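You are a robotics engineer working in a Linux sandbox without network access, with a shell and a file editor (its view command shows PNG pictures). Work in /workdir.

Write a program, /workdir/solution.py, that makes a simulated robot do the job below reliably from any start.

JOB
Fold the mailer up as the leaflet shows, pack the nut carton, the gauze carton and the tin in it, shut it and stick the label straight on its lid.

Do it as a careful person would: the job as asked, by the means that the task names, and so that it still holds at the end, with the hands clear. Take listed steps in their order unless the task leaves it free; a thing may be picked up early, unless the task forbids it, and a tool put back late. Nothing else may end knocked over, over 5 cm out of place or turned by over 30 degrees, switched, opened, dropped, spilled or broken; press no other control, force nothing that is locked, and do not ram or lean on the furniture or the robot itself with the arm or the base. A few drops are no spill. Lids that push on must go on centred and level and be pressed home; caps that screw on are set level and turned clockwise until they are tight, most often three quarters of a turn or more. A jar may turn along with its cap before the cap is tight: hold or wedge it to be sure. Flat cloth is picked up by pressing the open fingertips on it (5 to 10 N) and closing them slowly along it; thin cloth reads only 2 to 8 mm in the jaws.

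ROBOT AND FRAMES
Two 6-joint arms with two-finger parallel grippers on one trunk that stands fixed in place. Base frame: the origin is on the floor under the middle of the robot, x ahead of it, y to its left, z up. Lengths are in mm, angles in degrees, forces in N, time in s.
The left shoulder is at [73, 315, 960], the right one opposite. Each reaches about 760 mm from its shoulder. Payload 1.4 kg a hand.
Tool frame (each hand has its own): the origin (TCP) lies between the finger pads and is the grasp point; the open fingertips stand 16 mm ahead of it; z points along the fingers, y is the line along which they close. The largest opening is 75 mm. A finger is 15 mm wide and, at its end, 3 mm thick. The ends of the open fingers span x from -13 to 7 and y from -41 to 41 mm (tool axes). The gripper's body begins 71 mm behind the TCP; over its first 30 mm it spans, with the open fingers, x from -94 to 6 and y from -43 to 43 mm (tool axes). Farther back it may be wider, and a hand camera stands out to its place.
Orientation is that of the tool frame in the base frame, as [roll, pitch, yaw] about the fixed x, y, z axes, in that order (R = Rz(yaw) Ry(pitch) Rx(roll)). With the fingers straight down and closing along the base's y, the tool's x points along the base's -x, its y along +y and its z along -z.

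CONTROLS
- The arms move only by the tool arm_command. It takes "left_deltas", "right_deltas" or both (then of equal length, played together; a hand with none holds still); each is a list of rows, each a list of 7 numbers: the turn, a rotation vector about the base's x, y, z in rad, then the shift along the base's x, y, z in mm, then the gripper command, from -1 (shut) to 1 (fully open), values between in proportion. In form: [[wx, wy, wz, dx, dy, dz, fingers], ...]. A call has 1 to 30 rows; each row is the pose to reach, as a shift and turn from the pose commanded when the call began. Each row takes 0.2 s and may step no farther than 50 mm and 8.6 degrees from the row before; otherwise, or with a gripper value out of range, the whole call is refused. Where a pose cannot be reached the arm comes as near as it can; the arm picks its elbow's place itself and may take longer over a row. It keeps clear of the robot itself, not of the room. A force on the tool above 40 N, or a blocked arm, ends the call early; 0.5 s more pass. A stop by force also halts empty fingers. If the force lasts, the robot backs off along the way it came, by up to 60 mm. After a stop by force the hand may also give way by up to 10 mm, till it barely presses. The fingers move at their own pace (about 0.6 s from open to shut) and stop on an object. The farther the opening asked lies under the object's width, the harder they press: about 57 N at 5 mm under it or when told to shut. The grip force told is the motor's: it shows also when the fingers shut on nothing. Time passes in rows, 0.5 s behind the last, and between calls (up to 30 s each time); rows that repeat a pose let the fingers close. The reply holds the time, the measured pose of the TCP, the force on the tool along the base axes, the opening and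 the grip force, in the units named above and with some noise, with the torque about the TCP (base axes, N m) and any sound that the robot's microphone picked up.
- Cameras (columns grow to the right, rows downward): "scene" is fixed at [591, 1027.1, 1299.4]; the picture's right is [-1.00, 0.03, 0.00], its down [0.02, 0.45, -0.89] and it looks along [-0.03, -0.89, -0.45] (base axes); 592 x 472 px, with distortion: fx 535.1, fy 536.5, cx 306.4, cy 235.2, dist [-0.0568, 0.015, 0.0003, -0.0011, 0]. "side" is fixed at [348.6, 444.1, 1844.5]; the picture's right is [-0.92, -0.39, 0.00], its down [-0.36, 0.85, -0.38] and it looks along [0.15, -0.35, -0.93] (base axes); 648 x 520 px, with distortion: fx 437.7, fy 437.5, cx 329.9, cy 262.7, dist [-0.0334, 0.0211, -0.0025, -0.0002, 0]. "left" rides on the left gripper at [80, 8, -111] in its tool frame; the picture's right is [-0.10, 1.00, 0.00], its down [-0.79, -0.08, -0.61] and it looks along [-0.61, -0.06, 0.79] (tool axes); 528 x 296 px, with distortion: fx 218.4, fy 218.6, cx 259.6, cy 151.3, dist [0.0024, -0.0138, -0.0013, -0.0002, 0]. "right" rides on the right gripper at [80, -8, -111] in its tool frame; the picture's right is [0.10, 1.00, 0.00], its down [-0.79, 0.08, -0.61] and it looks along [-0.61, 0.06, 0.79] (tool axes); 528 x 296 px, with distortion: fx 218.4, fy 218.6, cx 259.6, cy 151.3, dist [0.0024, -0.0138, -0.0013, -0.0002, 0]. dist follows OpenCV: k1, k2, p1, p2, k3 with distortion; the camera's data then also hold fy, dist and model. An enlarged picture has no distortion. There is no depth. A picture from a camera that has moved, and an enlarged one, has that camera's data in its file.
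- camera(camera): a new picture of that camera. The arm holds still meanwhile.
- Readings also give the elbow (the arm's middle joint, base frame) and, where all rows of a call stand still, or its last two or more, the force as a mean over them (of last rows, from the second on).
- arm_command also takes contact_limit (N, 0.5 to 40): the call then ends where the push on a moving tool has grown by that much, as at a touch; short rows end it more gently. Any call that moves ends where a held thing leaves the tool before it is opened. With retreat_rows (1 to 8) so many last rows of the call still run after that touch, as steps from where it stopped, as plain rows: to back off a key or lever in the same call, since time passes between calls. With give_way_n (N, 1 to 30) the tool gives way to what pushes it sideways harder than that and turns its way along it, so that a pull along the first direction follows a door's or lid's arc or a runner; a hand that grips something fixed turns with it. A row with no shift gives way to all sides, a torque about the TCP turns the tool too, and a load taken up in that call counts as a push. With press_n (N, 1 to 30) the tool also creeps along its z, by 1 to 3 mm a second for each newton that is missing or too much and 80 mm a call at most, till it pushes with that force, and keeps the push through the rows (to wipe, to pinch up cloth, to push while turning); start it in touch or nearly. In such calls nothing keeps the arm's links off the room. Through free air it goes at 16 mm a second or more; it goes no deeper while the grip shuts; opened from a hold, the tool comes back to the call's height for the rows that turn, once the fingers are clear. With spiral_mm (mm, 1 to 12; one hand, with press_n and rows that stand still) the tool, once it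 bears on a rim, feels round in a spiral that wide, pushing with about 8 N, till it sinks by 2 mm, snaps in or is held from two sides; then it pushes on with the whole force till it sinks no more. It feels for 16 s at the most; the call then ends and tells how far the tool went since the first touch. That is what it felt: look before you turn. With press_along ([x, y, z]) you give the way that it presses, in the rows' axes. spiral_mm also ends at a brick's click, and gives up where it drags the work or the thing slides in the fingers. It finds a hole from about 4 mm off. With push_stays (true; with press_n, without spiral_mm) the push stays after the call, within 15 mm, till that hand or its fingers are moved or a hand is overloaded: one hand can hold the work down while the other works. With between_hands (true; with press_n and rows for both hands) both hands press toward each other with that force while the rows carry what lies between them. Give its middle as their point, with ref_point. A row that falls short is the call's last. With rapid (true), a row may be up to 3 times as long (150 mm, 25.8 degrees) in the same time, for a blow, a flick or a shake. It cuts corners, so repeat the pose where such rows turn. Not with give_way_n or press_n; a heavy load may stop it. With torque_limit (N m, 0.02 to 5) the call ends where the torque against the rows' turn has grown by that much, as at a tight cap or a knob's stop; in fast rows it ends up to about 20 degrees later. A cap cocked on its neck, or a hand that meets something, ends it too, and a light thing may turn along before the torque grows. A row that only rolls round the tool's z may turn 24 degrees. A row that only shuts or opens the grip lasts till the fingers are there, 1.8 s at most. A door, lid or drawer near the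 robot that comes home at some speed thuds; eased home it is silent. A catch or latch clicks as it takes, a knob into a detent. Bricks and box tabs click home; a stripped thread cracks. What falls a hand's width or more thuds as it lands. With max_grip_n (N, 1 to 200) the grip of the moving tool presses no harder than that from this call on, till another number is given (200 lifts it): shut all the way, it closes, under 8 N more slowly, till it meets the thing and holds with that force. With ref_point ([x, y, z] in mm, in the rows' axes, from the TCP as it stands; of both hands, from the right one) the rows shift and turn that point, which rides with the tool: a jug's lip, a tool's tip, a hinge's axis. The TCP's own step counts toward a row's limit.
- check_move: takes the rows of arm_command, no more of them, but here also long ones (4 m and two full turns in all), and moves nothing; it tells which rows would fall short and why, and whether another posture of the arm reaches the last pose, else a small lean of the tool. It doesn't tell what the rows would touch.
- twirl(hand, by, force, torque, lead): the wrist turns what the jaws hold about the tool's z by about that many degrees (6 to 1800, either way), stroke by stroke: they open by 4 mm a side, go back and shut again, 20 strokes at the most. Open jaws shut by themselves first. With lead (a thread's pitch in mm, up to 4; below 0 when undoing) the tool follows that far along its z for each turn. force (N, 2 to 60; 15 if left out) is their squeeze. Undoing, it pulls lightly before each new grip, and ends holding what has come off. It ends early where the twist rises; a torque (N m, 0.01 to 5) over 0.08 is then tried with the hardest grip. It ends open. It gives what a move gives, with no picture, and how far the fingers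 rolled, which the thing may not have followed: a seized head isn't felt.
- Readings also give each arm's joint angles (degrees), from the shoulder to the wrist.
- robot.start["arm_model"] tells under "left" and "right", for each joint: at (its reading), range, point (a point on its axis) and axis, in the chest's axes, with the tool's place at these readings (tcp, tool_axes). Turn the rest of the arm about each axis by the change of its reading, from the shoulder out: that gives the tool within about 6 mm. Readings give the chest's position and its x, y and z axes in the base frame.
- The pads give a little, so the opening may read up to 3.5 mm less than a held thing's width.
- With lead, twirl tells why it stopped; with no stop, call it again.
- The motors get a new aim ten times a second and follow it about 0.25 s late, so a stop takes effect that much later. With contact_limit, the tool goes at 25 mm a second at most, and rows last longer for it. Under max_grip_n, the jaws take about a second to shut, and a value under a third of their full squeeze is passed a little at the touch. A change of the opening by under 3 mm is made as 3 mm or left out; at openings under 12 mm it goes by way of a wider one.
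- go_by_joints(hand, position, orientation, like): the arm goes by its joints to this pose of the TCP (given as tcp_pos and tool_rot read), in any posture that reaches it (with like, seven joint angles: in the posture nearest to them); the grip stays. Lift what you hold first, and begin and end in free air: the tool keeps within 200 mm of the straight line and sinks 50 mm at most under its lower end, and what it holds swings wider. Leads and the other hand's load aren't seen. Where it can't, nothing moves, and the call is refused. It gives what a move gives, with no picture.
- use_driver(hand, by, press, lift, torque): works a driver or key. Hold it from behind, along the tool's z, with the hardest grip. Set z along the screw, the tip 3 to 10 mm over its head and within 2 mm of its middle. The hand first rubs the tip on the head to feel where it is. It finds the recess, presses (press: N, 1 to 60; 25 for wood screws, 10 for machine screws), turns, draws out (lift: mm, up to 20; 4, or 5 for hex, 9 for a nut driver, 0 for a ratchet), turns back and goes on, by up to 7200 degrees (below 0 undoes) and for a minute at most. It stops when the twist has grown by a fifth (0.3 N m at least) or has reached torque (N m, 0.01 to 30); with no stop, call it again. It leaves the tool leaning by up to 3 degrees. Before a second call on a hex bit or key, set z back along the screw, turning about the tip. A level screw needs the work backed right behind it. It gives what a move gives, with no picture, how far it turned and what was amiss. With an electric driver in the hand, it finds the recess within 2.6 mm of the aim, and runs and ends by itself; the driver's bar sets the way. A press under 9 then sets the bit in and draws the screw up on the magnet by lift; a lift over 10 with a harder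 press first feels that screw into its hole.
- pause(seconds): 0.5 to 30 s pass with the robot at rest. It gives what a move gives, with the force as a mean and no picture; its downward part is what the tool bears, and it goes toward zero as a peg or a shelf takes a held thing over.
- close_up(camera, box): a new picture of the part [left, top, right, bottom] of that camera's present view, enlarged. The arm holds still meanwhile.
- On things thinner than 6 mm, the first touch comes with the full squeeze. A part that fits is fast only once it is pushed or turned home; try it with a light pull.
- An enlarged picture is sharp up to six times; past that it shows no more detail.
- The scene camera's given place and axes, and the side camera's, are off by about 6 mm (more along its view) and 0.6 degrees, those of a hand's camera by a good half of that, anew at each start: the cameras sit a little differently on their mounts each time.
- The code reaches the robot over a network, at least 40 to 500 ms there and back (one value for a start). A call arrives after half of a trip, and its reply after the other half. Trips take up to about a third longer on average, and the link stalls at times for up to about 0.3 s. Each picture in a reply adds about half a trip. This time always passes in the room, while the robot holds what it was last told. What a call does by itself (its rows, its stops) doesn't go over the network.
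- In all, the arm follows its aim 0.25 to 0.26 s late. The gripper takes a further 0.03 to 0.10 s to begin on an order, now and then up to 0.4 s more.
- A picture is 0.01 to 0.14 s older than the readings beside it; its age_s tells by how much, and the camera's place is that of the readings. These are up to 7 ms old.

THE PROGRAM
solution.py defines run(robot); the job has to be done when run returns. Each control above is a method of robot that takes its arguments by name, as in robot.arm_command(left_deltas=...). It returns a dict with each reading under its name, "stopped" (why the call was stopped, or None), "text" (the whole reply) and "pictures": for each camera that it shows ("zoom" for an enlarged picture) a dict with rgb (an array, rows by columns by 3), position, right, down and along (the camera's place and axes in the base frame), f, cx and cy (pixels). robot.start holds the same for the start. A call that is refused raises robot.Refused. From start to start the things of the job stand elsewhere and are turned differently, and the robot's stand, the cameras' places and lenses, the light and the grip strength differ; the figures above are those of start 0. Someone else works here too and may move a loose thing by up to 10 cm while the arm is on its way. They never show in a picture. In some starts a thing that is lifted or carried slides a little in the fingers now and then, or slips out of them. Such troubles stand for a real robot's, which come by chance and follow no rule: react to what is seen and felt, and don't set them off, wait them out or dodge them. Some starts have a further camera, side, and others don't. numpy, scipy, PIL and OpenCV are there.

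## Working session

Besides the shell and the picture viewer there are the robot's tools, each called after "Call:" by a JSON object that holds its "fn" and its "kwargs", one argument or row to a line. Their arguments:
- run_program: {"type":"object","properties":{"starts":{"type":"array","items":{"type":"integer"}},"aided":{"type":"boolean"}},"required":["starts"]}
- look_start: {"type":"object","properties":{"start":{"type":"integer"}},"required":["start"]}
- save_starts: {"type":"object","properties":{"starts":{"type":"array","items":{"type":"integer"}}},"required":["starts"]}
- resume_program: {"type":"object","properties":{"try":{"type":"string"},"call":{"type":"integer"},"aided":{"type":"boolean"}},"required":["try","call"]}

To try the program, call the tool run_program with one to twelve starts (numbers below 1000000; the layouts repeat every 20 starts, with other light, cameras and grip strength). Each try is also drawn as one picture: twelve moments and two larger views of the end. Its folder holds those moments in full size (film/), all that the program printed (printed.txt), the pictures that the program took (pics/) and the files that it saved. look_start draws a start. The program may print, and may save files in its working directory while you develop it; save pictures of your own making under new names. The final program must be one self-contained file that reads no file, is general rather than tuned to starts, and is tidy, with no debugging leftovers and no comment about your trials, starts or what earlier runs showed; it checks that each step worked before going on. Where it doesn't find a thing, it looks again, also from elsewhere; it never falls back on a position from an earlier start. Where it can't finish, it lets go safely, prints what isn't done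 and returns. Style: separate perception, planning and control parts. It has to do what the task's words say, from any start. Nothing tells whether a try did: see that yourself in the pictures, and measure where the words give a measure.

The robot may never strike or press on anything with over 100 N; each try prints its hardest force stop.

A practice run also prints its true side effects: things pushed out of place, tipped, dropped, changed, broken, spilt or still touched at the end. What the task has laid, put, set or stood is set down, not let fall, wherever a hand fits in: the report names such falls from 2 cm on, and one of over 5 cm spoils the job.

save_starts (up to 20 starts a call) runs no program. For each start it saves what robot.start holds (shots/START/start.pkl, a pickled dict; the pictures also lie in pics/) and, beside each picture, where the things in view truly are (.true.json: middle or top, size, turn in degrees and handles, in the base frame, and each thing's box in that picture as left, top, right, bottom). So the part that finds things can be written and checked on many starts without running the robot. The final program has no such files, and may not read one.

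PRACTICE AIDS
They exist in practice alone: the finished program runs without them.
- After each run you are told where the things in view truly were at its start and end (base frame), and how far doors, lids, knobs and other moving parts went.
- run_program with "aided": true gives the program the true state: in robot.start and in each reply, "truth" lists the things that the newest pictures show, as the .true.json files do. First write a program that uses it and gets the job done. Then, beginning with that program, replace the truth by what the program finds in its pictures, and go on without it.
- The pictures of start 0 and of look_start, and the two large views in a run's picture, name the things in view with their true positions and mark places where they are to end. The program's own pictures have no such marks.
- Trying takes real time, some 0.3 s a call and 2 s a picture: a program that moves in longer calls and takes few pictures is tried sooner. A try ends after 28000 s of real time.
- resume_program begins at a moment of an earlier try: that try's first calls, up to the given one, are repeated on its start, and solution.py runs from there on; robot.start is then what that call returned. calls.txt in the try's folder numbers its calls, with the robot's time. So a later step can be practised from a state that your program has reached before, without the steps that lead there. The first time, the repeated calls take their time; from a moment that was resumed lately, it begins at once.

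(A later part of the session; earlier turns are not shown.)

```bash
cd /workdir; sed -i 's/(27,12)/(21,10)/; s/(27,-19)/(22,-19)/; s/(-31,3)/(-31,3)/; s/nudging(w,27,-10,7)/nudging(w,21,-12,7)/' /tmp/e.py; sed -i 's/np.inf if left < -3 else/np.inf if left < -4 else/' src/plan.py;./mk.sh 063 box < /tmp/e.py; ./fk.sh
```

```text
resume 063_start1 call ['335', '861.1'] 861.1
plan 0s z[ 0.2  0.6 -0.8] x[-0.2 -0.8 -0.6] g74 z[ 0.2  0.6 -0.8] x[-0.2 -0.8 -0.6] g74
    []
  why left z [-0.   0.5 -0.9] x [ 0.  -0.9 -0.5] [joint,self,room,arms] [43. 15. -9. 12.] at [2 1 3 1] of 6 q [ 39.5  26.1 129.1   2.  106.8  34.7]
     gap 28 {'lid': (8, -8)}
  why left z [ 0.   0.5 -0.9] x [-0.  -0.9 -0.5] [joint,self,room,arms] [ 41.  12. -11.  10.] at [2 1 2 1] of 6 q [ 40.2  25.5 131.   -0.8 108.3  34.8]
     gap 28 {'front': (3, -11)}
EXC Failed('no clear pose for the left hand') [('run', 1743), ('plan', 1665), ('plan', 1519), ('_why', 1679), ('choose', 837)]
calls 23 sim 51.300000000000004 cpu 0.745927095413208
```

```bash
cd /workdir; python3 - <<'E'
exec(open('/tmp/sub.py').read())
put('plan','nudging','''
def nudging(world, x, start, end):
    """The spread fingertips push what lies ahead of them along the mailer's floor."""
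    def goal(y, z, more):
        R = aim(rot((1, 0, 0), more) @ (0, y + 38, -65), (0, -1, 0))
        return Goal(world.ground @ placed(R, vec(x, y, CARD + z), foremost(R, -UP)), 28)

    def path(more):
        return [goal(y - 3, z, more)
                for y, z in ((start - 9, 90), (start - 9, 4), (end, 4), (end - 6, 4), (end - 6, 90))]
    return [(0, more) for more in range(-6, 5, 2)], path
''')
E
./mk.sh 063 box < /tmp/e.py; ./fk.sh
```

```text
resume 063_start1 call ['335', '861.1'] 861.1
plan 0s z[ 0.2  0.6 -0.8] x[-0.2 -0.8 -0.6] g74 z[ 0.2  0.6 -0.8] x[-0.2 -0.8 -0.6] g74
    []
  why left z [-0.   0.6 -0.8] x [-0.  -0.8 -0.6] [joint,self,room,arms] [ 40.  17. -17.  14.] at [2 0 1 4] of 5 q [ 39.4  27.5 131.7  -9.8 111.7  32. ]
     gap 28 {'lid': (8, -4)}
  why left z [ 0.   0.6 -0.8] x [ 0.  -0.8 -0.6] [joint,self,room,arms] [ 42.  17. -21.  15.] at [2 0 1 4] of 5 q [ 38.7  27.8 129.9  -6.6 110.3  32. ]
     gap 28 {'lid': (8, -7)}
EXC Failed('no clear pose for the left hand') [('run', 1746), ('plan', 1668), ('plan', 1522), ('_why', 1682), ('choose', 837)]
calls 23 sim 51.300000000000004 cpu 0.8307249546051025
```

```bash
cd /workdir; python3 - <<'E'
from lib import *
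ims=[]
for s in (0,2,5,7):
    st=pickle.load(open(f'shots/{s}/start.pkl','rb'))
    class Rb: start=st
    w=World();r=Rig(Rb,w);v=r.cameras['scene'];h='left'
    fr=link_frames(h,r.joints(h));k=4
    im=cv2.resize(v.rgb,None,fx=k,fy=k,interpolation=cv2.INTER_CUBIC)
    for P,c in [(apply(fr[l],b),(255,0,0)) for l,b in ARM_SOLIDS]+[(apply(fr[6],b),(0,255,0)) for b in hand_solids(h,75)]:
        cv2.polylines(im,[cv2.convexHull(np.round((v.project(P)+.5)*k).astype(np.int32))],True,c,1)
    c=(v.project(fr[4][:3,3])*k).astype(int);c=np.clip(c,400,np.array(im.shape[1::-1])-400);ims.append(im[c[1]-400:c[1]+400,c[0]-400:c[0]+400])
sheet(ims,cols=2,size=(600,600))
E
```

```text
(no output)
```

View /tmp/m.jpg

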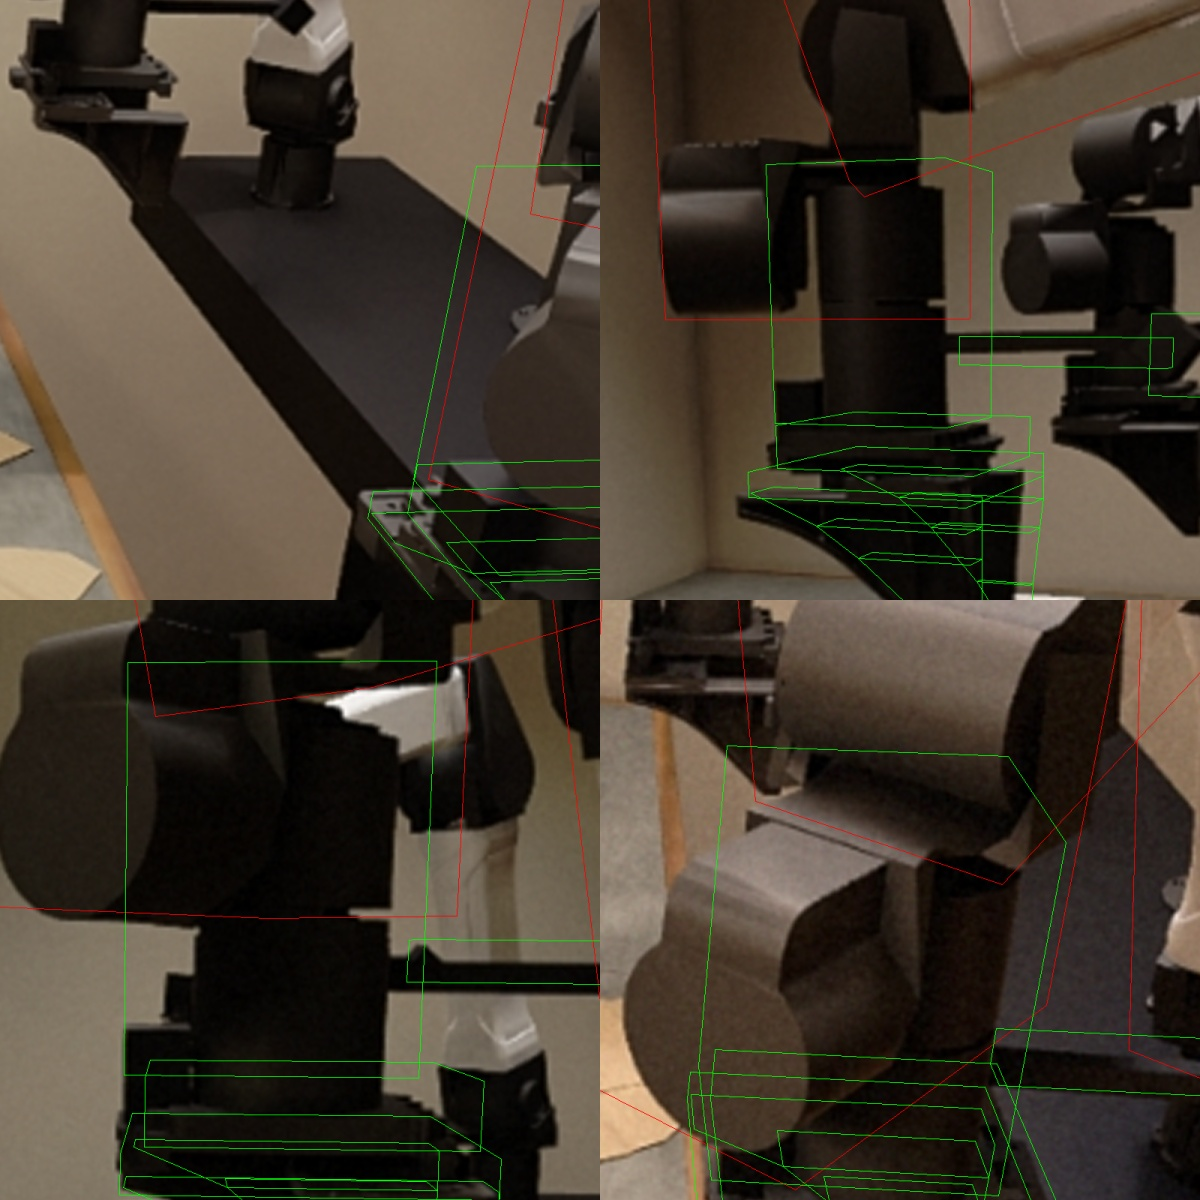

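```bash
cd /workdir; python3 - <<'E'
exec(open('/tmp/o.py').read())
import lib
for P in [(385,110,-92),(385,0,-90),(385,60,-75),(385,0,-75),(385,60,-60),(385,110,-60),(360,30,-75)]:
    w,j=offline('063','box',P,lid=0,tuck=0,wingR=0);o=[]
    for st in (packing(w,'gauze carton',flat_frame(537,351,74,750),(21,10)),nudging(w,21,-12,7),packing(w,'tin',flat_frame(462,372,74,750),(22,-19)),packing(w,'nut carton',flat_frame(609,330,164,750),(-31,3))):
        try: o.append(round(lib._choose(j.planner,'left',*st)[0],1))
        except Failed: o.append(None)
    for h,st in (('right',turning(w,'wingR',146)),('left',turning(w,'wingL',146)),('left',grasping(w,'left','front',[dict(front=88)])),('right',grasping(w,'right','front',[dict(front=88)])),('right',tucking(w,'right')),('left',tucking(w,'left'))):
        try: o.append(round(lib._choose(j.planner,h,*st)[0],1))
        except Failed: o.append(None)
    print(P,*o)
E
```

```text
(385, 110, -92) 3.3 None 6.0 None 0.1 0.2 0.1 0.1 None None
(385, 0, -90) 3.3 None 6.0 None 0.2 0.2 0.1 0.1 None None
(385, 60, -75) 3.3 11.8 6.0 None 0.1 0.2 0.1 0.1 None None
(385, 0, -75) 3.3 11.8 6.0 None 0.3 0.1 0.1 0.1 None None
(385, 60, -60) 3.3 11.8 6.0 None 0.1 0.1 0.1 0.1 None None
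(385, 110, -60) 3.3 11.8 6.0 None 0.2 0.3 0.1 0.1 None None
(360, 30, -75) 3.3 11.8 6.0 None 0.2 0.4 0.1 0.1 None None
```

```bash
cd /workdir; python3 - <<'E'
exec(open('/tmp/sub.py').read())
put('plan','packing','''
def packing(world, name, pose, spot):
    """The fingers take an item, which stands in this pose, by its sides and set it on the mailer's floor."""
    width, home = ITEMS[name][0], world.ground @ frame(p=(*spot, CARD))

    def grip(lean, ahead):
        R = aim(rot((1, 0, 0), lean) @ -UP, (0, -1, 0))
        return placed(R, vec(0, ahead, 3.5), foremost(R, -UP))

    def path(lean, more, ahead, turn):
        take, put = pose @ frame(rot(UP, turn)) @ grip(lean + more, ahead), home @ grip(lean, ahead)
        return [Goal(frame(p=up * UP) @ P, width + wider) for P, up, wider in
                ((take, 45, 22), (take, 20, 22), (take, 0, 22), (take, 50, 0), (put, 90, 0), (put, 24, 0), (put, 0, 5))]
    turns, reach = (range(0, 360, 20), 6) if name == 'tin' else ((0, 180), 9)
    return [((2 * ahead / reach) ** 2 + more / 3, lean, more, ahead, turn)
            for lean, more, ahead, turn in product(range(16, 39, 2), (0, 7, 14), range(-reach, reach + 1, 3), turns)], path
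''')
put('plan','nudging','''
def nudging(world, x, start, end):
    """The spread fingertips push what lies ahead of them along the mailer's floor."""
    def goal(y, z, more, aside):
        R = rot((0, 1, 0), aside) @ aim(rot((1, 0, 0), more) @ (0, y + 38, -65), (0, -1, 0))
        return Goal(world.ground @ placed(R, vec(x, y, CARD + z), foremost(R, -UP)), 22)

    def path(*leans):
        return [goal(y - 3, z, *leans) for y, z in ((start - 7, 90), (start - 7, 7), (end, 7), (end - 6, 7), (end - 6, 90))]
    return [(abs(aside) / 10, more, aside) for more in range(-6, 7, 2) for aside in range(-15, 16, 5)], path
''')
E
python3 - <<'E'
exec(open('/tmp/o.py').read())
import os;os.system('./mk.sh </dev/null')
E
python3 - <<'E'
exec(open('/tmp/o.py').read())
import lib
for P in [(385,110,-92),(385,0,-90),(385,60,-75)]:
    w,j=offline('063','box',P,lid=0,tuck=0,wingR=0);o=[]
    for st in (packing(w,'gauze carton',flat_frame(537,351,74,750),(21,12)),nudging(w,21,-10,7),packing(w,'tin',flat_frame(462,372,74,750),(22,-19)),packing(w,'nut carton',flat_frame(609,330,164,750),(-31,3))):
        try: c,g=lib._choose(j.planner,'left',*st);A=inverse(w.ground)@g[-1].pose;o+=[round(c,1),A[:3,2],apply(A,TIP)]
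        except Failed: o.append(None)
    print(P,*o)
    w.expect('wingL',88);w.expect('wingR',88)
    try: j.planner.choose('right',*tucking(w,'right'))
    except Failed: pass
E
```

```text
(385, 110, -92) 3.4 [-0.   0.6 -0.8] [21.   9.5  9.3] 12.9 [-0.1  0.6 -0.8] [20.8  1.7 95.7] 6.2 [-0.   0.4 -0.9] [ 22.  -15.    8.5] 10.4 [-0.   0.6 -0.8] [-31.    6.5   9.3]
  why right z [-1.  -0.1  0.2] x [ 0.2 -0.3  0.9] [joint,self,room,arms] [-58.   0.  -1.   0.] at [ 3 15  6 15] of 16 q [  27.8   65.6  110.8 -115.3   28.2 -173.9]
     gap 0 {'outerR': (2, 2), 'topR': (1, -1)}
  why right z [-1.  -0.2  0.2] x [ 0.3 -0.6  0.7] [joint,self,room,arms] [-57.   7.  -2.   7.] at [ 4 15  6 15] of 16 q [  29.2   69.8  109.2 -122.9   24.   170.9]
     gap 0 {'front_earR': (1, 1), 'outerR': (2, -1), 'topR': (1, -2), 'innerR': (1, 1)}
(385, 0, -90) 3.4 [ 0.   0.6 -0.8] [21.   9.5  9.3] 9.5 [ 0.   0.6 -0.8] [21.   1.7 95.6] 6.2 [ 0.   0.4 -0.9] [ 22.  -15.    8.5] 10.4 [ 0.   0.6 -0.8] [-31.    6.5   9.3]
  why right z [-1.  -0.2  0.1] x [ 0.2 -0.9  0.5] [joint,self,room,arms] [-72.  -7.  -7.  -7.] at [ 5 15 15 15] of 16 q [  12.8   74.4  114.6 -158.4    6.1  177.4]
     gap 0 {}
  why right z [-1.  -0.1  0.1] x [ 0.1 -0.7  0.7] [joint,self,room,arms] [-64. -14. -14. -14.] at [ 8 15 15 15] of 16 q [  11.9   66.1  122.8 -141.2    8.7  178.4]
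     gap 0 {}
(385, 60, -75) 3.4 [-0.   0.6 -0.8] [21.   9.5  9.3] 9.5 [ 0.   0.6 -0.8] [21.   1.7 95.6] 6.2 [ 0.   0.4 -0.9] [ 22.  -15.    8.5] 10.4 [-0.   0.6 -0.8] [-31.    6.5   9.3]
  why right z [-0.9 -0.4  0.2] x [ 0.4 -0.8  0.4] [joint,self,room,arms] [-99. -11. -11. -11.] at [5 8 4 8] of 16 q None
     gap 0 {'back': (3, 1), 'back_earR': (3, -4), 'outerR': (8, -9), 'topR': (8, -11), 'innerR': (8, -7)}
  why right z [-1.  -0.1  0. ] x [ 0.1 -1.   0.1] [joint,self,room,arms] [-136.  -23.  -23.  -23.] at [6 8 8 8] of 16 q [  19.9   86.3   62.3 -221.6    3.2 -100.3]
     gap 0 {}
```

```bash
cd /workdir; python3 - <<'E'
exec(open('/tmp/sub.py').read())
s=open('src/plan.py').read();s=s[:s.index('TUCKING = ')]+'''CLOSING = [(0, 0, 0), (12, 0, .5), (25, 0, 1), (40, 0, 1), (55, 0, 1), (70, 0, 1), (88, 0, 2), (88, 24, 8), (86, 44, 3),
           (82, 61, 2.5), (77, 73, 2.5), (68, 85, 2.5), (57, 93, 2.5), (46, 100, 2.5), (46, 118, 2.5), (55, 118, 2.5),
           (64, 116, 2.5)]


def closing(world, hand, states):
    """The shut fingertips stay on one spot of the tuck flap and lead it through these states (lid, flap, force)."""
    G, spot = world.ground[:3, :3], (10 * SIDE[hand], 271)

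    def stage(i, R):
        lid, tuck, force = states[i]
        folds = dict(lid=lid, tuck=tuck, wingL=90, wingR=90)
        F = world.panels(**folds)['tuck']
        pose = placed(R, apply(F, (*spot, 0)), foremost(R, F[:3, 2]))
        local = apply(inverse(F) @ pose, FINGER_POINTS)
        sunk = local[off_outline('tuck', local) <= 0, 2].max(initial=0)
        if sunk > (6 if lid + tuck < 50 else 1) or (tuck and F[:3, 2] @ R[:, 2] < 0.75):
            return []
        goal = Goal(frame(p=-sunk * F[:3, 2]) @ pose, 0, force * F[:3, 2], folds, ('tuck',))
        off = [Goal(frame(p=-14 * F[:3, 2]) @ goal.pose @ frame(p=-back * UP), 0, folds=folds) for back in (0, 40)]
        return off[::-1] * (i == 0) + [goal] + off * (i == len(states) - 1)
    turns = fan(facing(G @ (0.4 * SIDE[hand], 0.5, -1), G[:, 0]), range(-24, 25, 8), range(-40, 49, 8), range(-75, 76, 15), (.3, .1, .05))
    return turns, [partial(stage, i) for i in range(len(states))]
'''
open('src/plan.py','w').write(s)
E
sed -i 's/(21,10)/(21,12)/; s/nudging(w,21,-12,7)/nudging(w,21,-10,7)/; s/    j.release(h);look(.left.)$/    j.shift(h,flat_frame(410,30,-88));j.release(h);look("left")/' /tmp/e.py; ./mk.sh 063 box < /tmp/e.py; ./fk.sh
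python3 - <<'E'
exec(open('/tmp/o.py').read())
import lib
for P in [(400,30,-88),(430,0,-90)]:
    w,j=offline('063','box',P,lid=0,tuck=0,wingR=88,wingL=88)
    for h,o in (('left','right'),('right','left')):
        c,hold=j.planner.choose(o,*pressing(w,o,-85*SIDE[o],20,74,0,12,35,[dict(lid=a) for a in (0,45,90)]))
        print(c,(inverse(w.ground)@hold[2].pose)[:3,[2,0]].T.ravel())
        try:
            c,g=j.planner.choose(h,*closing(w,h,CLOSING),j.planner.swept(o,hold[2:3]));print(P,h,c,*[(inverse(w.ground)@x.pose)[:3,2] for x in g[2::4]])
        except Failed: pass
E
```

```text
resume 063_start1 call ['335', '861.1'] 861.1
  why left z [ 0.2  0.7 -0.7] x [-0.2 -0.7 -0.7] [joint,self,room,arms] [55. 17.  1. -8.] at [2 0 6 4] of 7 q [-11.6  37.7 117.  -16.2  70.9 -20.3]
     gap 57 {'lid': (3, 1), 'innerR': (8, 1), 'wingR': (3, 1)}
  why left z [ 0.   0.6 -0.8] x [ 0.  -0.8 -0.6] [joint,self,room,arms] [58. 17.  1. -8.] at [4 0 6 4] of 7 q [ 45.9  29.2 101.4  21.8 117.2  41.1]
     gap 57 {'lid': (3, 1), 'innerR': (8, 1), 'wingR': (3, 1)}
EXC Failed('no clear pose for the left hand') [('run', 1753), ('pack', 1590), ('plan', 1676), ('plan', 1530), ('_why', 1690), ('choose', 837)]
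calls 5 sim 14.5 cpu 3.7849888801574707
0.25021534496908615 [-0.6 -0.  -0.8  0.  -1.  -0. ]
(400, 30, -88) left 0.35117689583857725 [ 0.4  0.1 -0.9] [ 0.4  0.1 -0.9] [ 0.4  0.1 -0.9] [ 0.1  0.4 -0.9] [ 0.2  0.8 -0.6]
0.2502591113255838 [ 0.6  0.  -0.8  0.  -1.   0. ]
(400, 30, -88) right 0.36718984598928117 [-0.6  0.1 -0.8] [-0.6  0.1 -0.8] [-0.4  0.1 -0.9] [-0.3  0.4 -0.8] [-0.3  0.7 -0.6]
0.2502153449690867 [-0.6 -0.  -0.8  0.  -1.   0. ]
   the left hand gets no farther than stage 0 of its stroke 17
  why left z [ 0.5 -0.2 -0.9] x [-0.9 -0.2 -0.4] [joint,self,room,arms] [-99   0   0   0] at [0 0 0 0] of 3 q None
     gap 0 {}
  why left z [-0.1 -0.1 -1. ] x [-0.5 -0.9  0.1] [joint,self,room,arms] [-99   0   0   0] at [0 0 0 0] of 3 q None
     gap 0 {}
0.2502591113255838 [ 0.6  0.  -0.8  0.  -1.   0. ]
   the right hand gets no farther than stage 0 of its stroke 17
  why right z [-0.7  0.1 -0.7] x [-0.2 -1.   0.1] [joint,self,room,arms] [-6. 17.  3. 17.] at [0 0 1 0] of 3 q [17.6 59.8 21.4 79.4 52.2 37.7]
     gap 0 {}
  why right z [ 0.1 -0.2 -1. ] x [-1.  -0.2 -0. ] [joint,self,room,arms] [-99   0   0   0] at [0 0 0 0] of 3 q None
     gap 0 {}
```

```bash
cd /workdir; python3 - <<'E'
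exec(open('/tmp/sub.py').read())
put('job','park','''
    def park(self, hand):
        """Take a hand that holds nothing out of the other one's way."""
        pose = link_frames(hand, (0, 8, 100, 45, 90, 0))[6]
        if hand not in self.holding and apart(self.rig.goal[hand], pose)[0] > 20:
            self.travel(hand, Goal(pose, 0))
''')
put('job','plan','''
    def plan(self, hand, stroke):
        self.park(OTHER[hand])
        return self.planner.choose(hand, *stroke, self.other_arm(hand))[1]
''')
put('job','lookout','''
    def lookout(self, hand):
        target = self.world.ground[:3, 3] + (10, 0, 70)
        return Job.plan(self, hand, viewing(hand, target, -60 * SIDE[hand], 40, 400))[0]
''')
sub('job',"        self.planner = Planner(self.world)\n","        self.planner, self.holding = Planner(self.world), set()\n")
sub('job',"        self.world.expect(wall, states[0][wall], 2)\n","        self.world.expect(wall, states[0][wall], 2)\n        self.holding.add(hand)\n")
sub('job',"@ frame(p=-back * UP)]}, speed=10)\n","@ frame(p=-back * UP)]}, speed=10)\n        self.holding.discard(hand)\n")
sub('job',"        self.rig.move({hand: hold[1:]}, speed=5)\n","        self.rig.move({hand: hold[1:2]}, speed=8)\n        self.rig.settle(hand)\n        self.rig.move({hand: hold[2:]}, speed=5)\n        self.holding.add(hand)\n")
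sub('job',"        self.rig.move({hand: hold[-2::-1]}, speed=10)\n","        self.rig.move({hand: [hold[-1].pose] + hold[-2::-1]}, speed=10)\n        self.holding.discard(hand)\n")
E
sed -i 's/flat_frame(410,30,-88)/flat_frame(392,20,-88)/' /tmp/e.py;./mk.sh 063 box < /tmp/e.py; ./fk.sh
```

```text
resume 063_start1 call ['335', '861.1'] 861.1
plan 0s z[ 0.2  0.6 -0.8] x[-0.2 -0.7 -0.6] g74 z[ 0.2  0.6 -0.8] x[-0.2 -0.7 -0.6] g74
    []
plan 0s z[ 0.   0.4 -0.9] x[ 0.  -0.9 -0.4] g22 z[ 0.   0.4 -0.9] x[ 0.  -0.9 -0.4] g22
    []
plan 4s z[-0.4  0.  -0.9] x[ 0.9 -0.  -0.4] g70 z[-0.4  0.  -0.9] x[ 0.9 -0.  -0.4] g70
    []
plan 0s z[-0.6  0.2 -0.8] x[ 0.7 -0.2 -0.6] g64 z[-0.6  0.2 -0.8] x[ 0.7 -0.2 -0.6] g64
    []
plan 0s z[ 0.5  0.  -0.8] x[-0.8  0.  -0.5] g36 z[ 0.5  0.  -0.8] x[-0.8  0.  -0.5] g36
plan 0s z[-0.3  0.3 -0.9] x[-0.9 -0.2  0.3] g0 z[-0.6  0.3 -0.7] x[-0.8 -0.3  0.5] g0
plan 0s z[-0.6  0.  -0.8] x[ 0.8  0.  -0.6] g36 z[-0.6  0.  -0.8] x[ 0.8  0.  -0.6] g36
plan 0s z[ 0.4  0.2 -0.9] x[0.9 0.  0.4] g0 z[ 0.6  0.3 -0.7] x[ 0.8 -0.3  0.5] g0
calls 104 sim 290.5999999999999 cpu 7.479769945144653
```

Call:
{"fn": "resume_program", "kwargs": {
  "try": "063_start1",
  "call": 335,
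  "aided": true
}}

```text
start 1: the program ran to its end; ended at 923 s after 27 calls; force stops 0; side effects: none; picture: runs/064_start1/film.png
truly, at the start (base frame, mm): mailer middle [404.0, -60.0, 741.0], turned -97.0 degrees; nut carton middle [609.0, 330.0, 758.0], turned 74.0 degrees; mailer inside top [408.0, -60.0, 743.0], turned -97.0 degrees; gauze carton middle [537.0, 351.0, 758.0], turned 74.0 degrees; tin middle [462.0, 372.0, 758.0], turned 74.0 degrees; label middle [484.0, -322.0, 815.0], turned -72.0 degrees; mailer right inner wall middle [379.0, -259.0, 741.0], turned to 0.0 degrees (shut 90.0, open 0.0); mailer right wall top middle [384.0, -222.0, 741.0], turned to 0.0 degrees (shut 90.0, open 0.0); label feeder middle [522.0, -309.0, 777.0], turned -72.0 degrees; mailer right outer wall middle [388.0, -183.0, 741.0], turned to -0.0 degrees (shut 90.0, open 0.0); mailer right front ear middle [303.0, -157.0, 741.0], turned to -0.0 degrees (shut 90.0, open 0.0); mailer right back ear middle [478.0, -179.0, 741.0], turned to 0.0 degrees (shut 90.0, open 0.0); order parts board middle [537.0, 351.0, 745.0], turned 74.0 degrees; mailer right lid wing middle [567.0, -184.0, 741.0], turned to 0.0 degrees (shut 90.0, open 0.0); mailer front wall middle [315.0, -49.0, 741.0], turned to 0.0 degrees (shut 90.0, open 0.0)
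truly, at the end (base frame, mm): mailer middle [391.0, 21.0, 741.0], turned -88.0 degrees; nut carton middle [609.0, 330.0, 758.0], turned 74.0 degrees; mailer inside top [395.0, 21.0, 743.0], turned -88.0 degrees; gauze carton middle [408.0, 1.0, 751.0], turned 91.0 degrees; tin middle [462.0, 372.0, 758.0], turned 74.0 degrees; label middle [484.0, -322.0, 815.0], turned -72.0 degrees; mailer lid middle [446.0, 23.0, 865.0], turned to 0.1 degrees (shut 90.0, open 0.0); mailer right wall top middle [394.0, -64.0, 813.0], turned to 80.2 degrees (shut 90.0, open 0.0); mailer back wall middle [446.0, 23.0, 777.0], turned to 89.5 degrees (shut 90.0, open 0.0); mailer right inner wall middle [394.0, -60.0, 779.0], turned to 99.1 degrees (shut 90.0, open 0.0); mailer right lid wing middle [449.0, -80.0, 864.0], turned to 0.7 degrees (shut 90.0, open 0.0); mailer front wall middle [337.0, 20.0, 777.0], turned to 89.2 degrees (shut 90.0, open 0.0); mailer right outer wall middle [394.0, -67.0, 777.0], turned to 89.7 degrees (shut 90.0, open 0.0); mailer right back ear middle [424.0, -63.0, 776.0], turned to 89.5 degrees (shut 90.0, open 0.0); mailer right front ear middle [364.0, -65.0, 776.0], turned to 89.5 degrees (shut 90.0, open 0.0); mailer tuck flap middle [446.0, 23.0, 949.0], turned to 1.1 degrees (shut 90.0, open 0.0)
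truly, parts that move: mailer right inner wall turns from 90 (shut) to 0 (open) degrees: 0 at the start, 0 to 99.8 on the way, 99.1 at the end; mailer right wall top turns from 90 (shut) to 0 (open) degrees: 0 at the start, 0 to 80.2 on the way, 80.2 at the end; mailer right outer wall turns from 90 (shut) to 0 (open) degrees: -0 at the start, -0 to 90.1 on the way, 89.7 at the end; mailer right front ear turns from 90 (shut) to 0 (open) degrees: -0 at the start, -0 to 89.5 on the way, 89.5 at the end; mailer right back ear turns from 90 (shut) to 0 (open) degrees: 0 at the start, 0 to 89.6 on the way, 89.5 at the end; mailer right lid wing turns from 90 (shut) to 0 (open) degrees: 0 at the start, 0 to 0.7 on the way, 0.7 at the end; mailer front wall turns from 90 (shut) to 0 (open) degrees: 0 at the start, 0 to 89.2 on the way, 89.2 at the end; mailer left front ear turns from 90 (shut) to 0 (open) degrees: 89.5 at the start, 89.5 to 89.5 on the way, 89.5 at the end
look M[-2. -1. 1.] 0 0 tL=80 feL=90 oL=90 iL=99 tR=80
   saw [395.   19.9 -88.3] F=93 B=89 tuck=2 feL=90 beL=90 oL=91 tL=80 iL=99 feR=90 beR=101 oR=89 tR=80 iR=98
plan 1s z[ 0.2  0.6 -0.8] x[-0.2 -0.8 -0.6] g74 z[ 0.2  0.6 -0.8] x[-0.2 -0.8 -0.6] g74
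grip 51.2 l[-328.2 146.3 10.6] e[0.6 2.7 2.9] F[-0. -0. 2.] M[-2. -4. 1.] 0 0 oR=90
set 51.2 l[19. 4. 4.7] e[2. 5. 1.8] F[-0. -2. 5.] M[-1. -4. 1.] 0 0 F=89 B=90 iR=99 beR=90
    [('gau', [19.0, 12.0, 11.0], -1), ('tin', [-350.0, 77.0, 18.0], -18), ('nut', [-304.0, 223.0, 18.0], -18)]
  why left z [ 0.   0.4 -0.9] x [-0.  -0.9 -0.4] [joint,self,room,arms] [42. 17. -5. 17.] at [0 0 1 0] of 5 q [ 45.7  33.8  90.1  41.2 105.6  45.3]
     gap 22 {'front': (3, -2), 'lid': (3, -2)}
  why left z [-0.1  0.3 -0.9] x [-0.  -0.9 -0.3] [joint,self,room,arms] [33. 17. -5. 17.] at [0 0 1 0] of 5 q [ 46.5  38.7  81.8  49.8 107.7  45.8]
     gap 22 {'front': (8, -2), 'lid': (7, -5), 'wingR': (8, 0)}
EXC Failed('no clear pose for the left hand') [('run', 1764), ('plan', 1686), ('plan', 1538), ('_why', 1700), ('choose', 837)]
```

```bash
cd /workdir; ./hd.sh | grep -v ^plan | cut -c1-170
```

```text
(no output)
```

```bash
cd /workdir; python3 - <<'E'
exec(open('/tmp/sub.py').read())
put('plan','nudging','''
def reaching_in(lean, x, y):
    """The pose, over a floor, of fingers that close along its x and lean towards its front."""
    R = aim(rot((1, 0, 0), lean) @ -UP, (0, -1, 0))
    return placed(R, vec(x, y, 3.5), foremost(R, -UP))
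''')
put('plan','packing','''
def packing(world, name, pose, spot):
    """The fingers take an item, which stands in this pose, by its sides and set it on the mailer's floor."""
    width, floor = ITEMS[name][0], world.ground @ frame(p=CARD * UP)

    def path(lean, more, ahead, turn):
        take = pose @ frame(rot(UP, turn)) @ reaching_in(lean + more, 0, ahead)
        put = floor @ reaching_in(lean, spot[0], spot[1] + ahead)
        return [Goal(frame(p=up * UP) @ P, width + wider, snug=4) for P, up, wider in
                ((take, 45, 22), (take, 20, 22), (take, 0, 22), (take, 50, 0), (put, 90, 0), (put, 24, 0), (put, 0, 5))]
    turns, reach = (range(0, 360, 30), 6) if name == 'tin' else ((0, 180), 9)
    return [((ahead / reach) ** 2 + more / 3, np.degrees(np.arctan2(spot[1] + ahead + 41, 68)) + off, more, ahead, turn)
            for off, more, ahead, turn in product((-2, 0, 2, 4), (0, 7, 14), range(-reach, reach + 1, 3), turns)], path
''')
sub('plan',"touch=(), alone=False):","touch=(), alone=False, snug=0):")
sub('plan',"self.folds, self.touch, self.alone = folds or {}, touch, alone","self.folds, self.touch, self.alone, self.snug = folds or {}, touch, alone, snug")
sub('plan',"if the other hand has left by then.","if the other hand has left by then; snug, by how much the\n    usual margins are cut.")
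sub('plan',"left = self.clearance(hand, q, goal.gap, np.vstack([room, touched])","left = goal.snug + self.clearance(hand, q, goal.gap, np.vstack([room, touched])")
sub('job',"""        rig, work = self.rig, self.plan(hand, packing(self.world, name, pose, spot))
""","""        rig, beyond = self.rig, max(0, spot[1] - 13)
        work = self.plan(hand, packing(self.world, name, pose, (spot[0], spot[1] - beyond)))
""")
sub('job',"""        self.planner.laden.remove(hand)
""","""        self.planner.laden.remove(hand)
        if beyond:
            for lean, y, gap in (30, 9 - beyond, 0), (34, 9, work[6].gap):
                rig.move({hand: [self.world.ground @ frame(p=5 * UP) @ reaching_in(lean, spot[0], y)]}, speed=4)
                rig.settle(hand)
                rig.grip(hand, gap, ITEM_GRIP)
""")
E
sed -i '/nudging/d; s/(21,12)/(21,30)/; s/(22,-19)/(22,-21)/' /tmp/e.py;./mk.sh 063 box < /tmp/e.py; ./fk.sh | tail -2
```

```text
resume 063_start1 call ['335', '861.1'] 861.1
plan 0s z[ 0.4  0.2 -0.9] x[0.9 0.  0.4] g0 z[ 0.6  0.3 -0.7] x[ 0.8 -0.3  0.5] g0
calls 114 sim 298.39999999999986 cpu 3.4426114559173584
```

Call:
{"fn": "resume_program", "kwargs": {
  "try": "063_start1",
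  "call": 335,
  "aided": true
}}

```text
start 1: the program ran to its end; ended at 1101 s after 107 calls; force stops 0; side effects: none; picture: runs/065_start1/film.png
truly, at the start (base frame, mm): mailer middle [404.0, -60.0, 741.0], turned -97.0 degrees; nut carton middle [609.0, 330.0, 758.0], turned 74.0 degrees; mailer inside top [408.0, -60.0, 743.0], turned -97.0 degrees; gauze carton middle [537.0, 351.0, 758.0], turned 74.0 degrees; tin middle [462.0, 372.0, 758.0], turned 74.0 degrees; label middle [484.0, -322.0, 815.0], turned -72.0 degrees; mailer right inner wall middle [379.0, -259.0, 741.0], turned to 0.0 degrees (shut 90.0, open 0.0); mailer right wall top middle [384.0, -222.0, 741.0], turned to 0.0 degrees (shut 90.0, open 0.0); label feeder middle [522.0, -309.0, 777.0], turned -72.0 degrees; mailer right outer wall middle [388.0, -183.0, 741.0], turned to -0.0 degrees (shut 90.0, open 0.0); mailer right front ear middle [303.0, -157.0, 741.0], turned to -0.0 degrees (shut 90.0, open 0.0); mailer right back ear middle [478.0, -179.0, 741.0], turned to 0.0 degrees (shut 90.0, open 0.0); order parts board middle [537.0, 351.0, 745.0], turned 74.0 degrees; mailer right lid wing middle [567.0, -184.0, 741.0], turned to 0.0 degrees (shut 90.0, open 0.0); mailer front wall middle [315.0, -49.0, 741.0], turned to 0.0 degrees (shut 90.0, open 0.0)
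truly, at the end (base frame, mm): mailer middle [387.0, 27.0, 741.0], turned -89.0 degrees; nut carton middle [381.0, 58.0, 751.0], turned 0.0 degrees; mailer inside top [391.0, 27.0, 743.0], turned -89.0 degrees; gauze carton middle [418.0, 0.0, 751.0], turned 90.0 degrees; tin middle [377.0, -28.0, 767.0], turned 94.0 degrees; label middle [484.0, -322.0, 815.0], turned -72.0 degrees; mailer left lid wing middle [443.0, 131.0, 864.0], turned to 0.0 degrees (shut 90.0, open 0.0); label feeder middle [522.0, -309.0, 777.0], turned -72.0 degrees; mailer left wall top middle [386.0, 112.0, 813.0], turned to 80.1 degrees (shut 90.0, open 0.0); order parts board middle [537.0, 351.0, 745.0], turned 74.0 degrees; mailer right lid wing middle [419.0, -52.0, 865.0], turned to 85.4 degrees (shut 90.0, open 0.0); mailer left outer wall middle [386.0, 115.0, 777.0], turned to 89.7 degrees (shut 90.0, open 0.0); mailer left inner wall middle [386.0, 108.0, 779.0], turned to 99.3 degrees (shut 90.0, open 0.0); mailer tuck flap middle [447.0, 27.0, 949.0], turned to 1.1 degrees (shut 90.0, open 0.0); mailer left front ear middle [356.0, 111.0, 776.0], turned to 89.5 degrees (shut 90.0, open 0.0); mailer right wall top middle [388.0, -58.0, 813.0], turned to 80.2 degrees (shut 90.0, open 0.0)
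truly, parts that move: mailer right inner wall turns from 90 (shut) to 0 (open) degrees: 0 at the start, 0 to 99.1 on the way, 99.1 at the end; mailer right wall top turns from 90 (shut) to 0 (open) degrees: 0 at the start, 0 to 80.2 on the way, 80.2 at the end; mailer right outer wall turns from 90 (shut) to 0 (open) degrees: -0 at the start, -0 to 89.7 on the way, 89.7 at the end; mailer right front ear turns from 90 (shut) to 0 (open) degrees: -0 at the start, -0 to 89.5 on the way, 89.5 at the end; mailer right back ear turns from 90 (shut) to 0 (open) degrees: 0 at the start, 0 to 89.5 on the way, 89.5 at the end; mailer right lid wing turns from 90 (shut) to 0 (open) degrees: 0 at the start, 0 to 143.5 on the way, 85.4 at the end; mailer front wall turns from 90 (shut) to 0 (open) degrees: 0 at the start, 0 to 89.6 on the way, 89 at the end; mailer left inner wall turns from 90 (shut) to 0 (open) degrees: 99.3 at the start, 99.3 to 99.3 on the way, 99.3 at the end
 M[-2. -4. 1.] 0 0 feL=90 oR=90
set 51.2 l[18.6 14.6 4.6] e[2.4 4.4 1.9] F[-1. -1. 4.] M[-1. -3. 1.] 0 0 B=90 iR=99 beR=90
    [('gau', [16.0, 29.0, 11.0], -2), ('tin', [-350.0, 77.0, 18.0], -18), ('nut', [-304.0, 223.0, 18.0], -18)]
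packed M[-1. 0. 1.] 0 0
plan 0s z[-0.4  0.  -0.9] x[ 0.9 -0.  -0.4] g70 z[-0.4  0.  -0.9] x[ 0.9 -0.  -0.4] g70
grip 47.2 l[-353.2 77.7 11.7] e[0.4 -0.6 1.8] F[0. -1. 2.] M[-1. 0. 1.] 0 0 beL=90
set 47.2 l[20.4 -11.4 14.8] e[1.6 -6.6 -8.3] F[-0. 1. 6.] M[-1. -5. 1.] -1 0
    [('gau', [17.0, 24.0, 11.0], -3), ('tin', [18.0, -22.0, 27.0], 1), ('nut', [-304.0, 223.0, 18.0], -18)]
packed M[-1. -5. 1.] -1 0
plan 0s z[-0.6  0.2 -0.8] x[ 0.8 -0.2 -0.6] g64 z[-0.6  0.2 -0.8] x[ 0.8 -0.2 -0.6] g64
grip 41.6 l[-306.9 224.7 11.8] e[0.3 -1. 1.7] F[-0. -3. 1.] M[-1. -5. 1.] -1 0
set 41.9 l[-33.7 0. 5.2] e[2.7 6. 1.3] F[-1. -2. 6.] M[-1. -5. 1.] -1 0 feR=90
    [('gau', [25.0, 22.0, 11.0], -3), ('tin', [51.0, -19.0, 27.0], 2), ('nut', [-35.0, -11.0, 11.0], 87)]
packed M[-4. -6. 1.] -2 0
look M[-4. -6. 1.] -2 0
   saw [393.4  22.5 -90.6] F=88 B=90 feL=90 beL=90 oL=89 tL=79 iL=99 feR=89 beR=102 oR=88 tR=80 iR=99
plan 0s z[ 0.6  0.  -0.8] x[-0.8  0.  -0.6] g36 z[ 0.6  0.  -0.8] x[-0.8  0.  -0.6] g36
grip 2.6 l[-41.5 -55.7 39.2] e[-0.1 0.4 -0.4] F[2. 2. -0.] M[-1. -6. 2.] 1 0
plan 0s z[-0.5  0.3 -0.8] x[-0.9 -0.2  0.4] g0 z[-0.6  0.3 -0.7] x[-0.8 -0.5  0.4] g0
wingR r[137.3 37.1 129. ] e[-5.2 -1.3 1. ] F[3. 5. -0.] M[-2. -6. 3.] 1 1 wR=15
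wingR r[90.1 4.9 126.8] e[-1.3 -0.6 2.8] F[2. 1. 1.] M[-3. -6. 2.] 1 1 wR=81
wingR r[40.7 27.2 129.1] e[-1. -2.5 0.4] F[-0. 2. -1.] M[-3. -6. 1.] 2 0 wR=143 lid=-3
peak r[40.4 28.4 129.5] e[-0.7 -3.8 0. ] F[-0. 3. -1.] M[-3. -6. 1.] 2 0
look M[-3. -6. 2.] 2 0 lid=-2
   saw [391.8  25.1 -89.6] F=88 B=89 feL=90 beL=90 oL=90 tL=80 iL=99 feR=89 beR=102 oR=90 tR=80 iR=99 wR=88
look M[-2. -5. 1.] 1 0 wR=85
   saw [391.6  25.5 -89.5] F=93 B=90 lid=-2 feL=90 beL=90 oL=89 tL=80 iL=99 feR=90 beR=102 oR=88 tR=81 iR=101 wR=84
  why right z [-0.4 -0.1 -0.9] x [ 0.9 -0.  -0.4] [joint,self,room,arms] [43. 17. -5. 17.] at [0 0 1 0] of 3 q [ 39.1  25.4 102.4  40.5  71.  -48.8]
     gap 36 {'wingR': (9, -5)}
  why right z [-0.5 -0.1 -0.9] x [ 0.9 -0.  -0.5] [joint,self,room,arms] [49. 17. -7. 17.] at [0 0 1 0] of 3 q [ 36.5  22.8 107.7  35.2  66.6 -50.2]
     gap 36 {'wingR': (9, -7)}
EXC Failed('no clear pose for the right hand') [('run', 1766), ('grasp', 1534), ('plan', 1685), ('plan', 1531), ('_why', 1699), ('choose', 838)]
```

```bash
cd /workdir; ./hd.sh | grep -v ^plan | cut -c1-170
```

```text
look M[-2. -1. 1.] 0 0 tL=80 oL=90 iL=99 tR=80 F=89
   saw [395.   20.1 -88.4] F=92 B=90 feL=90 beL=90 oL=90 tL=80 iL=99 feR=90 beR=101 oR=89 tR=80 iR=99
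grip 51.2 l[-326. 154.8 10.9] e[1.1 2.3 2.6] F[-1. 0. 2.] M[-2. -4. 1.] 0 0 feL=90 oR=90
set 51.2 l[18.6 14.6 4.6] e[2.4 4.4 1.9] F[-1. -1. 4.] M[-1. -3. 1.]
```

```bash
cd /workdir; python3 -c "
import cv2;i=cv2.imread('runs/065_start1/mont0.jpg');cv2.imwrite('/tmp/m.jpg',i[:300,400:])"; python3 - <<'E'
from lib import *
for d in load('runs/065_start1/views.pkl')[:1]: print(d.keys())
E
```

```text
dict_keys(['tag', 'x', 'cov', 'fresh', 'mailer', 'mounts', 'views'])
```

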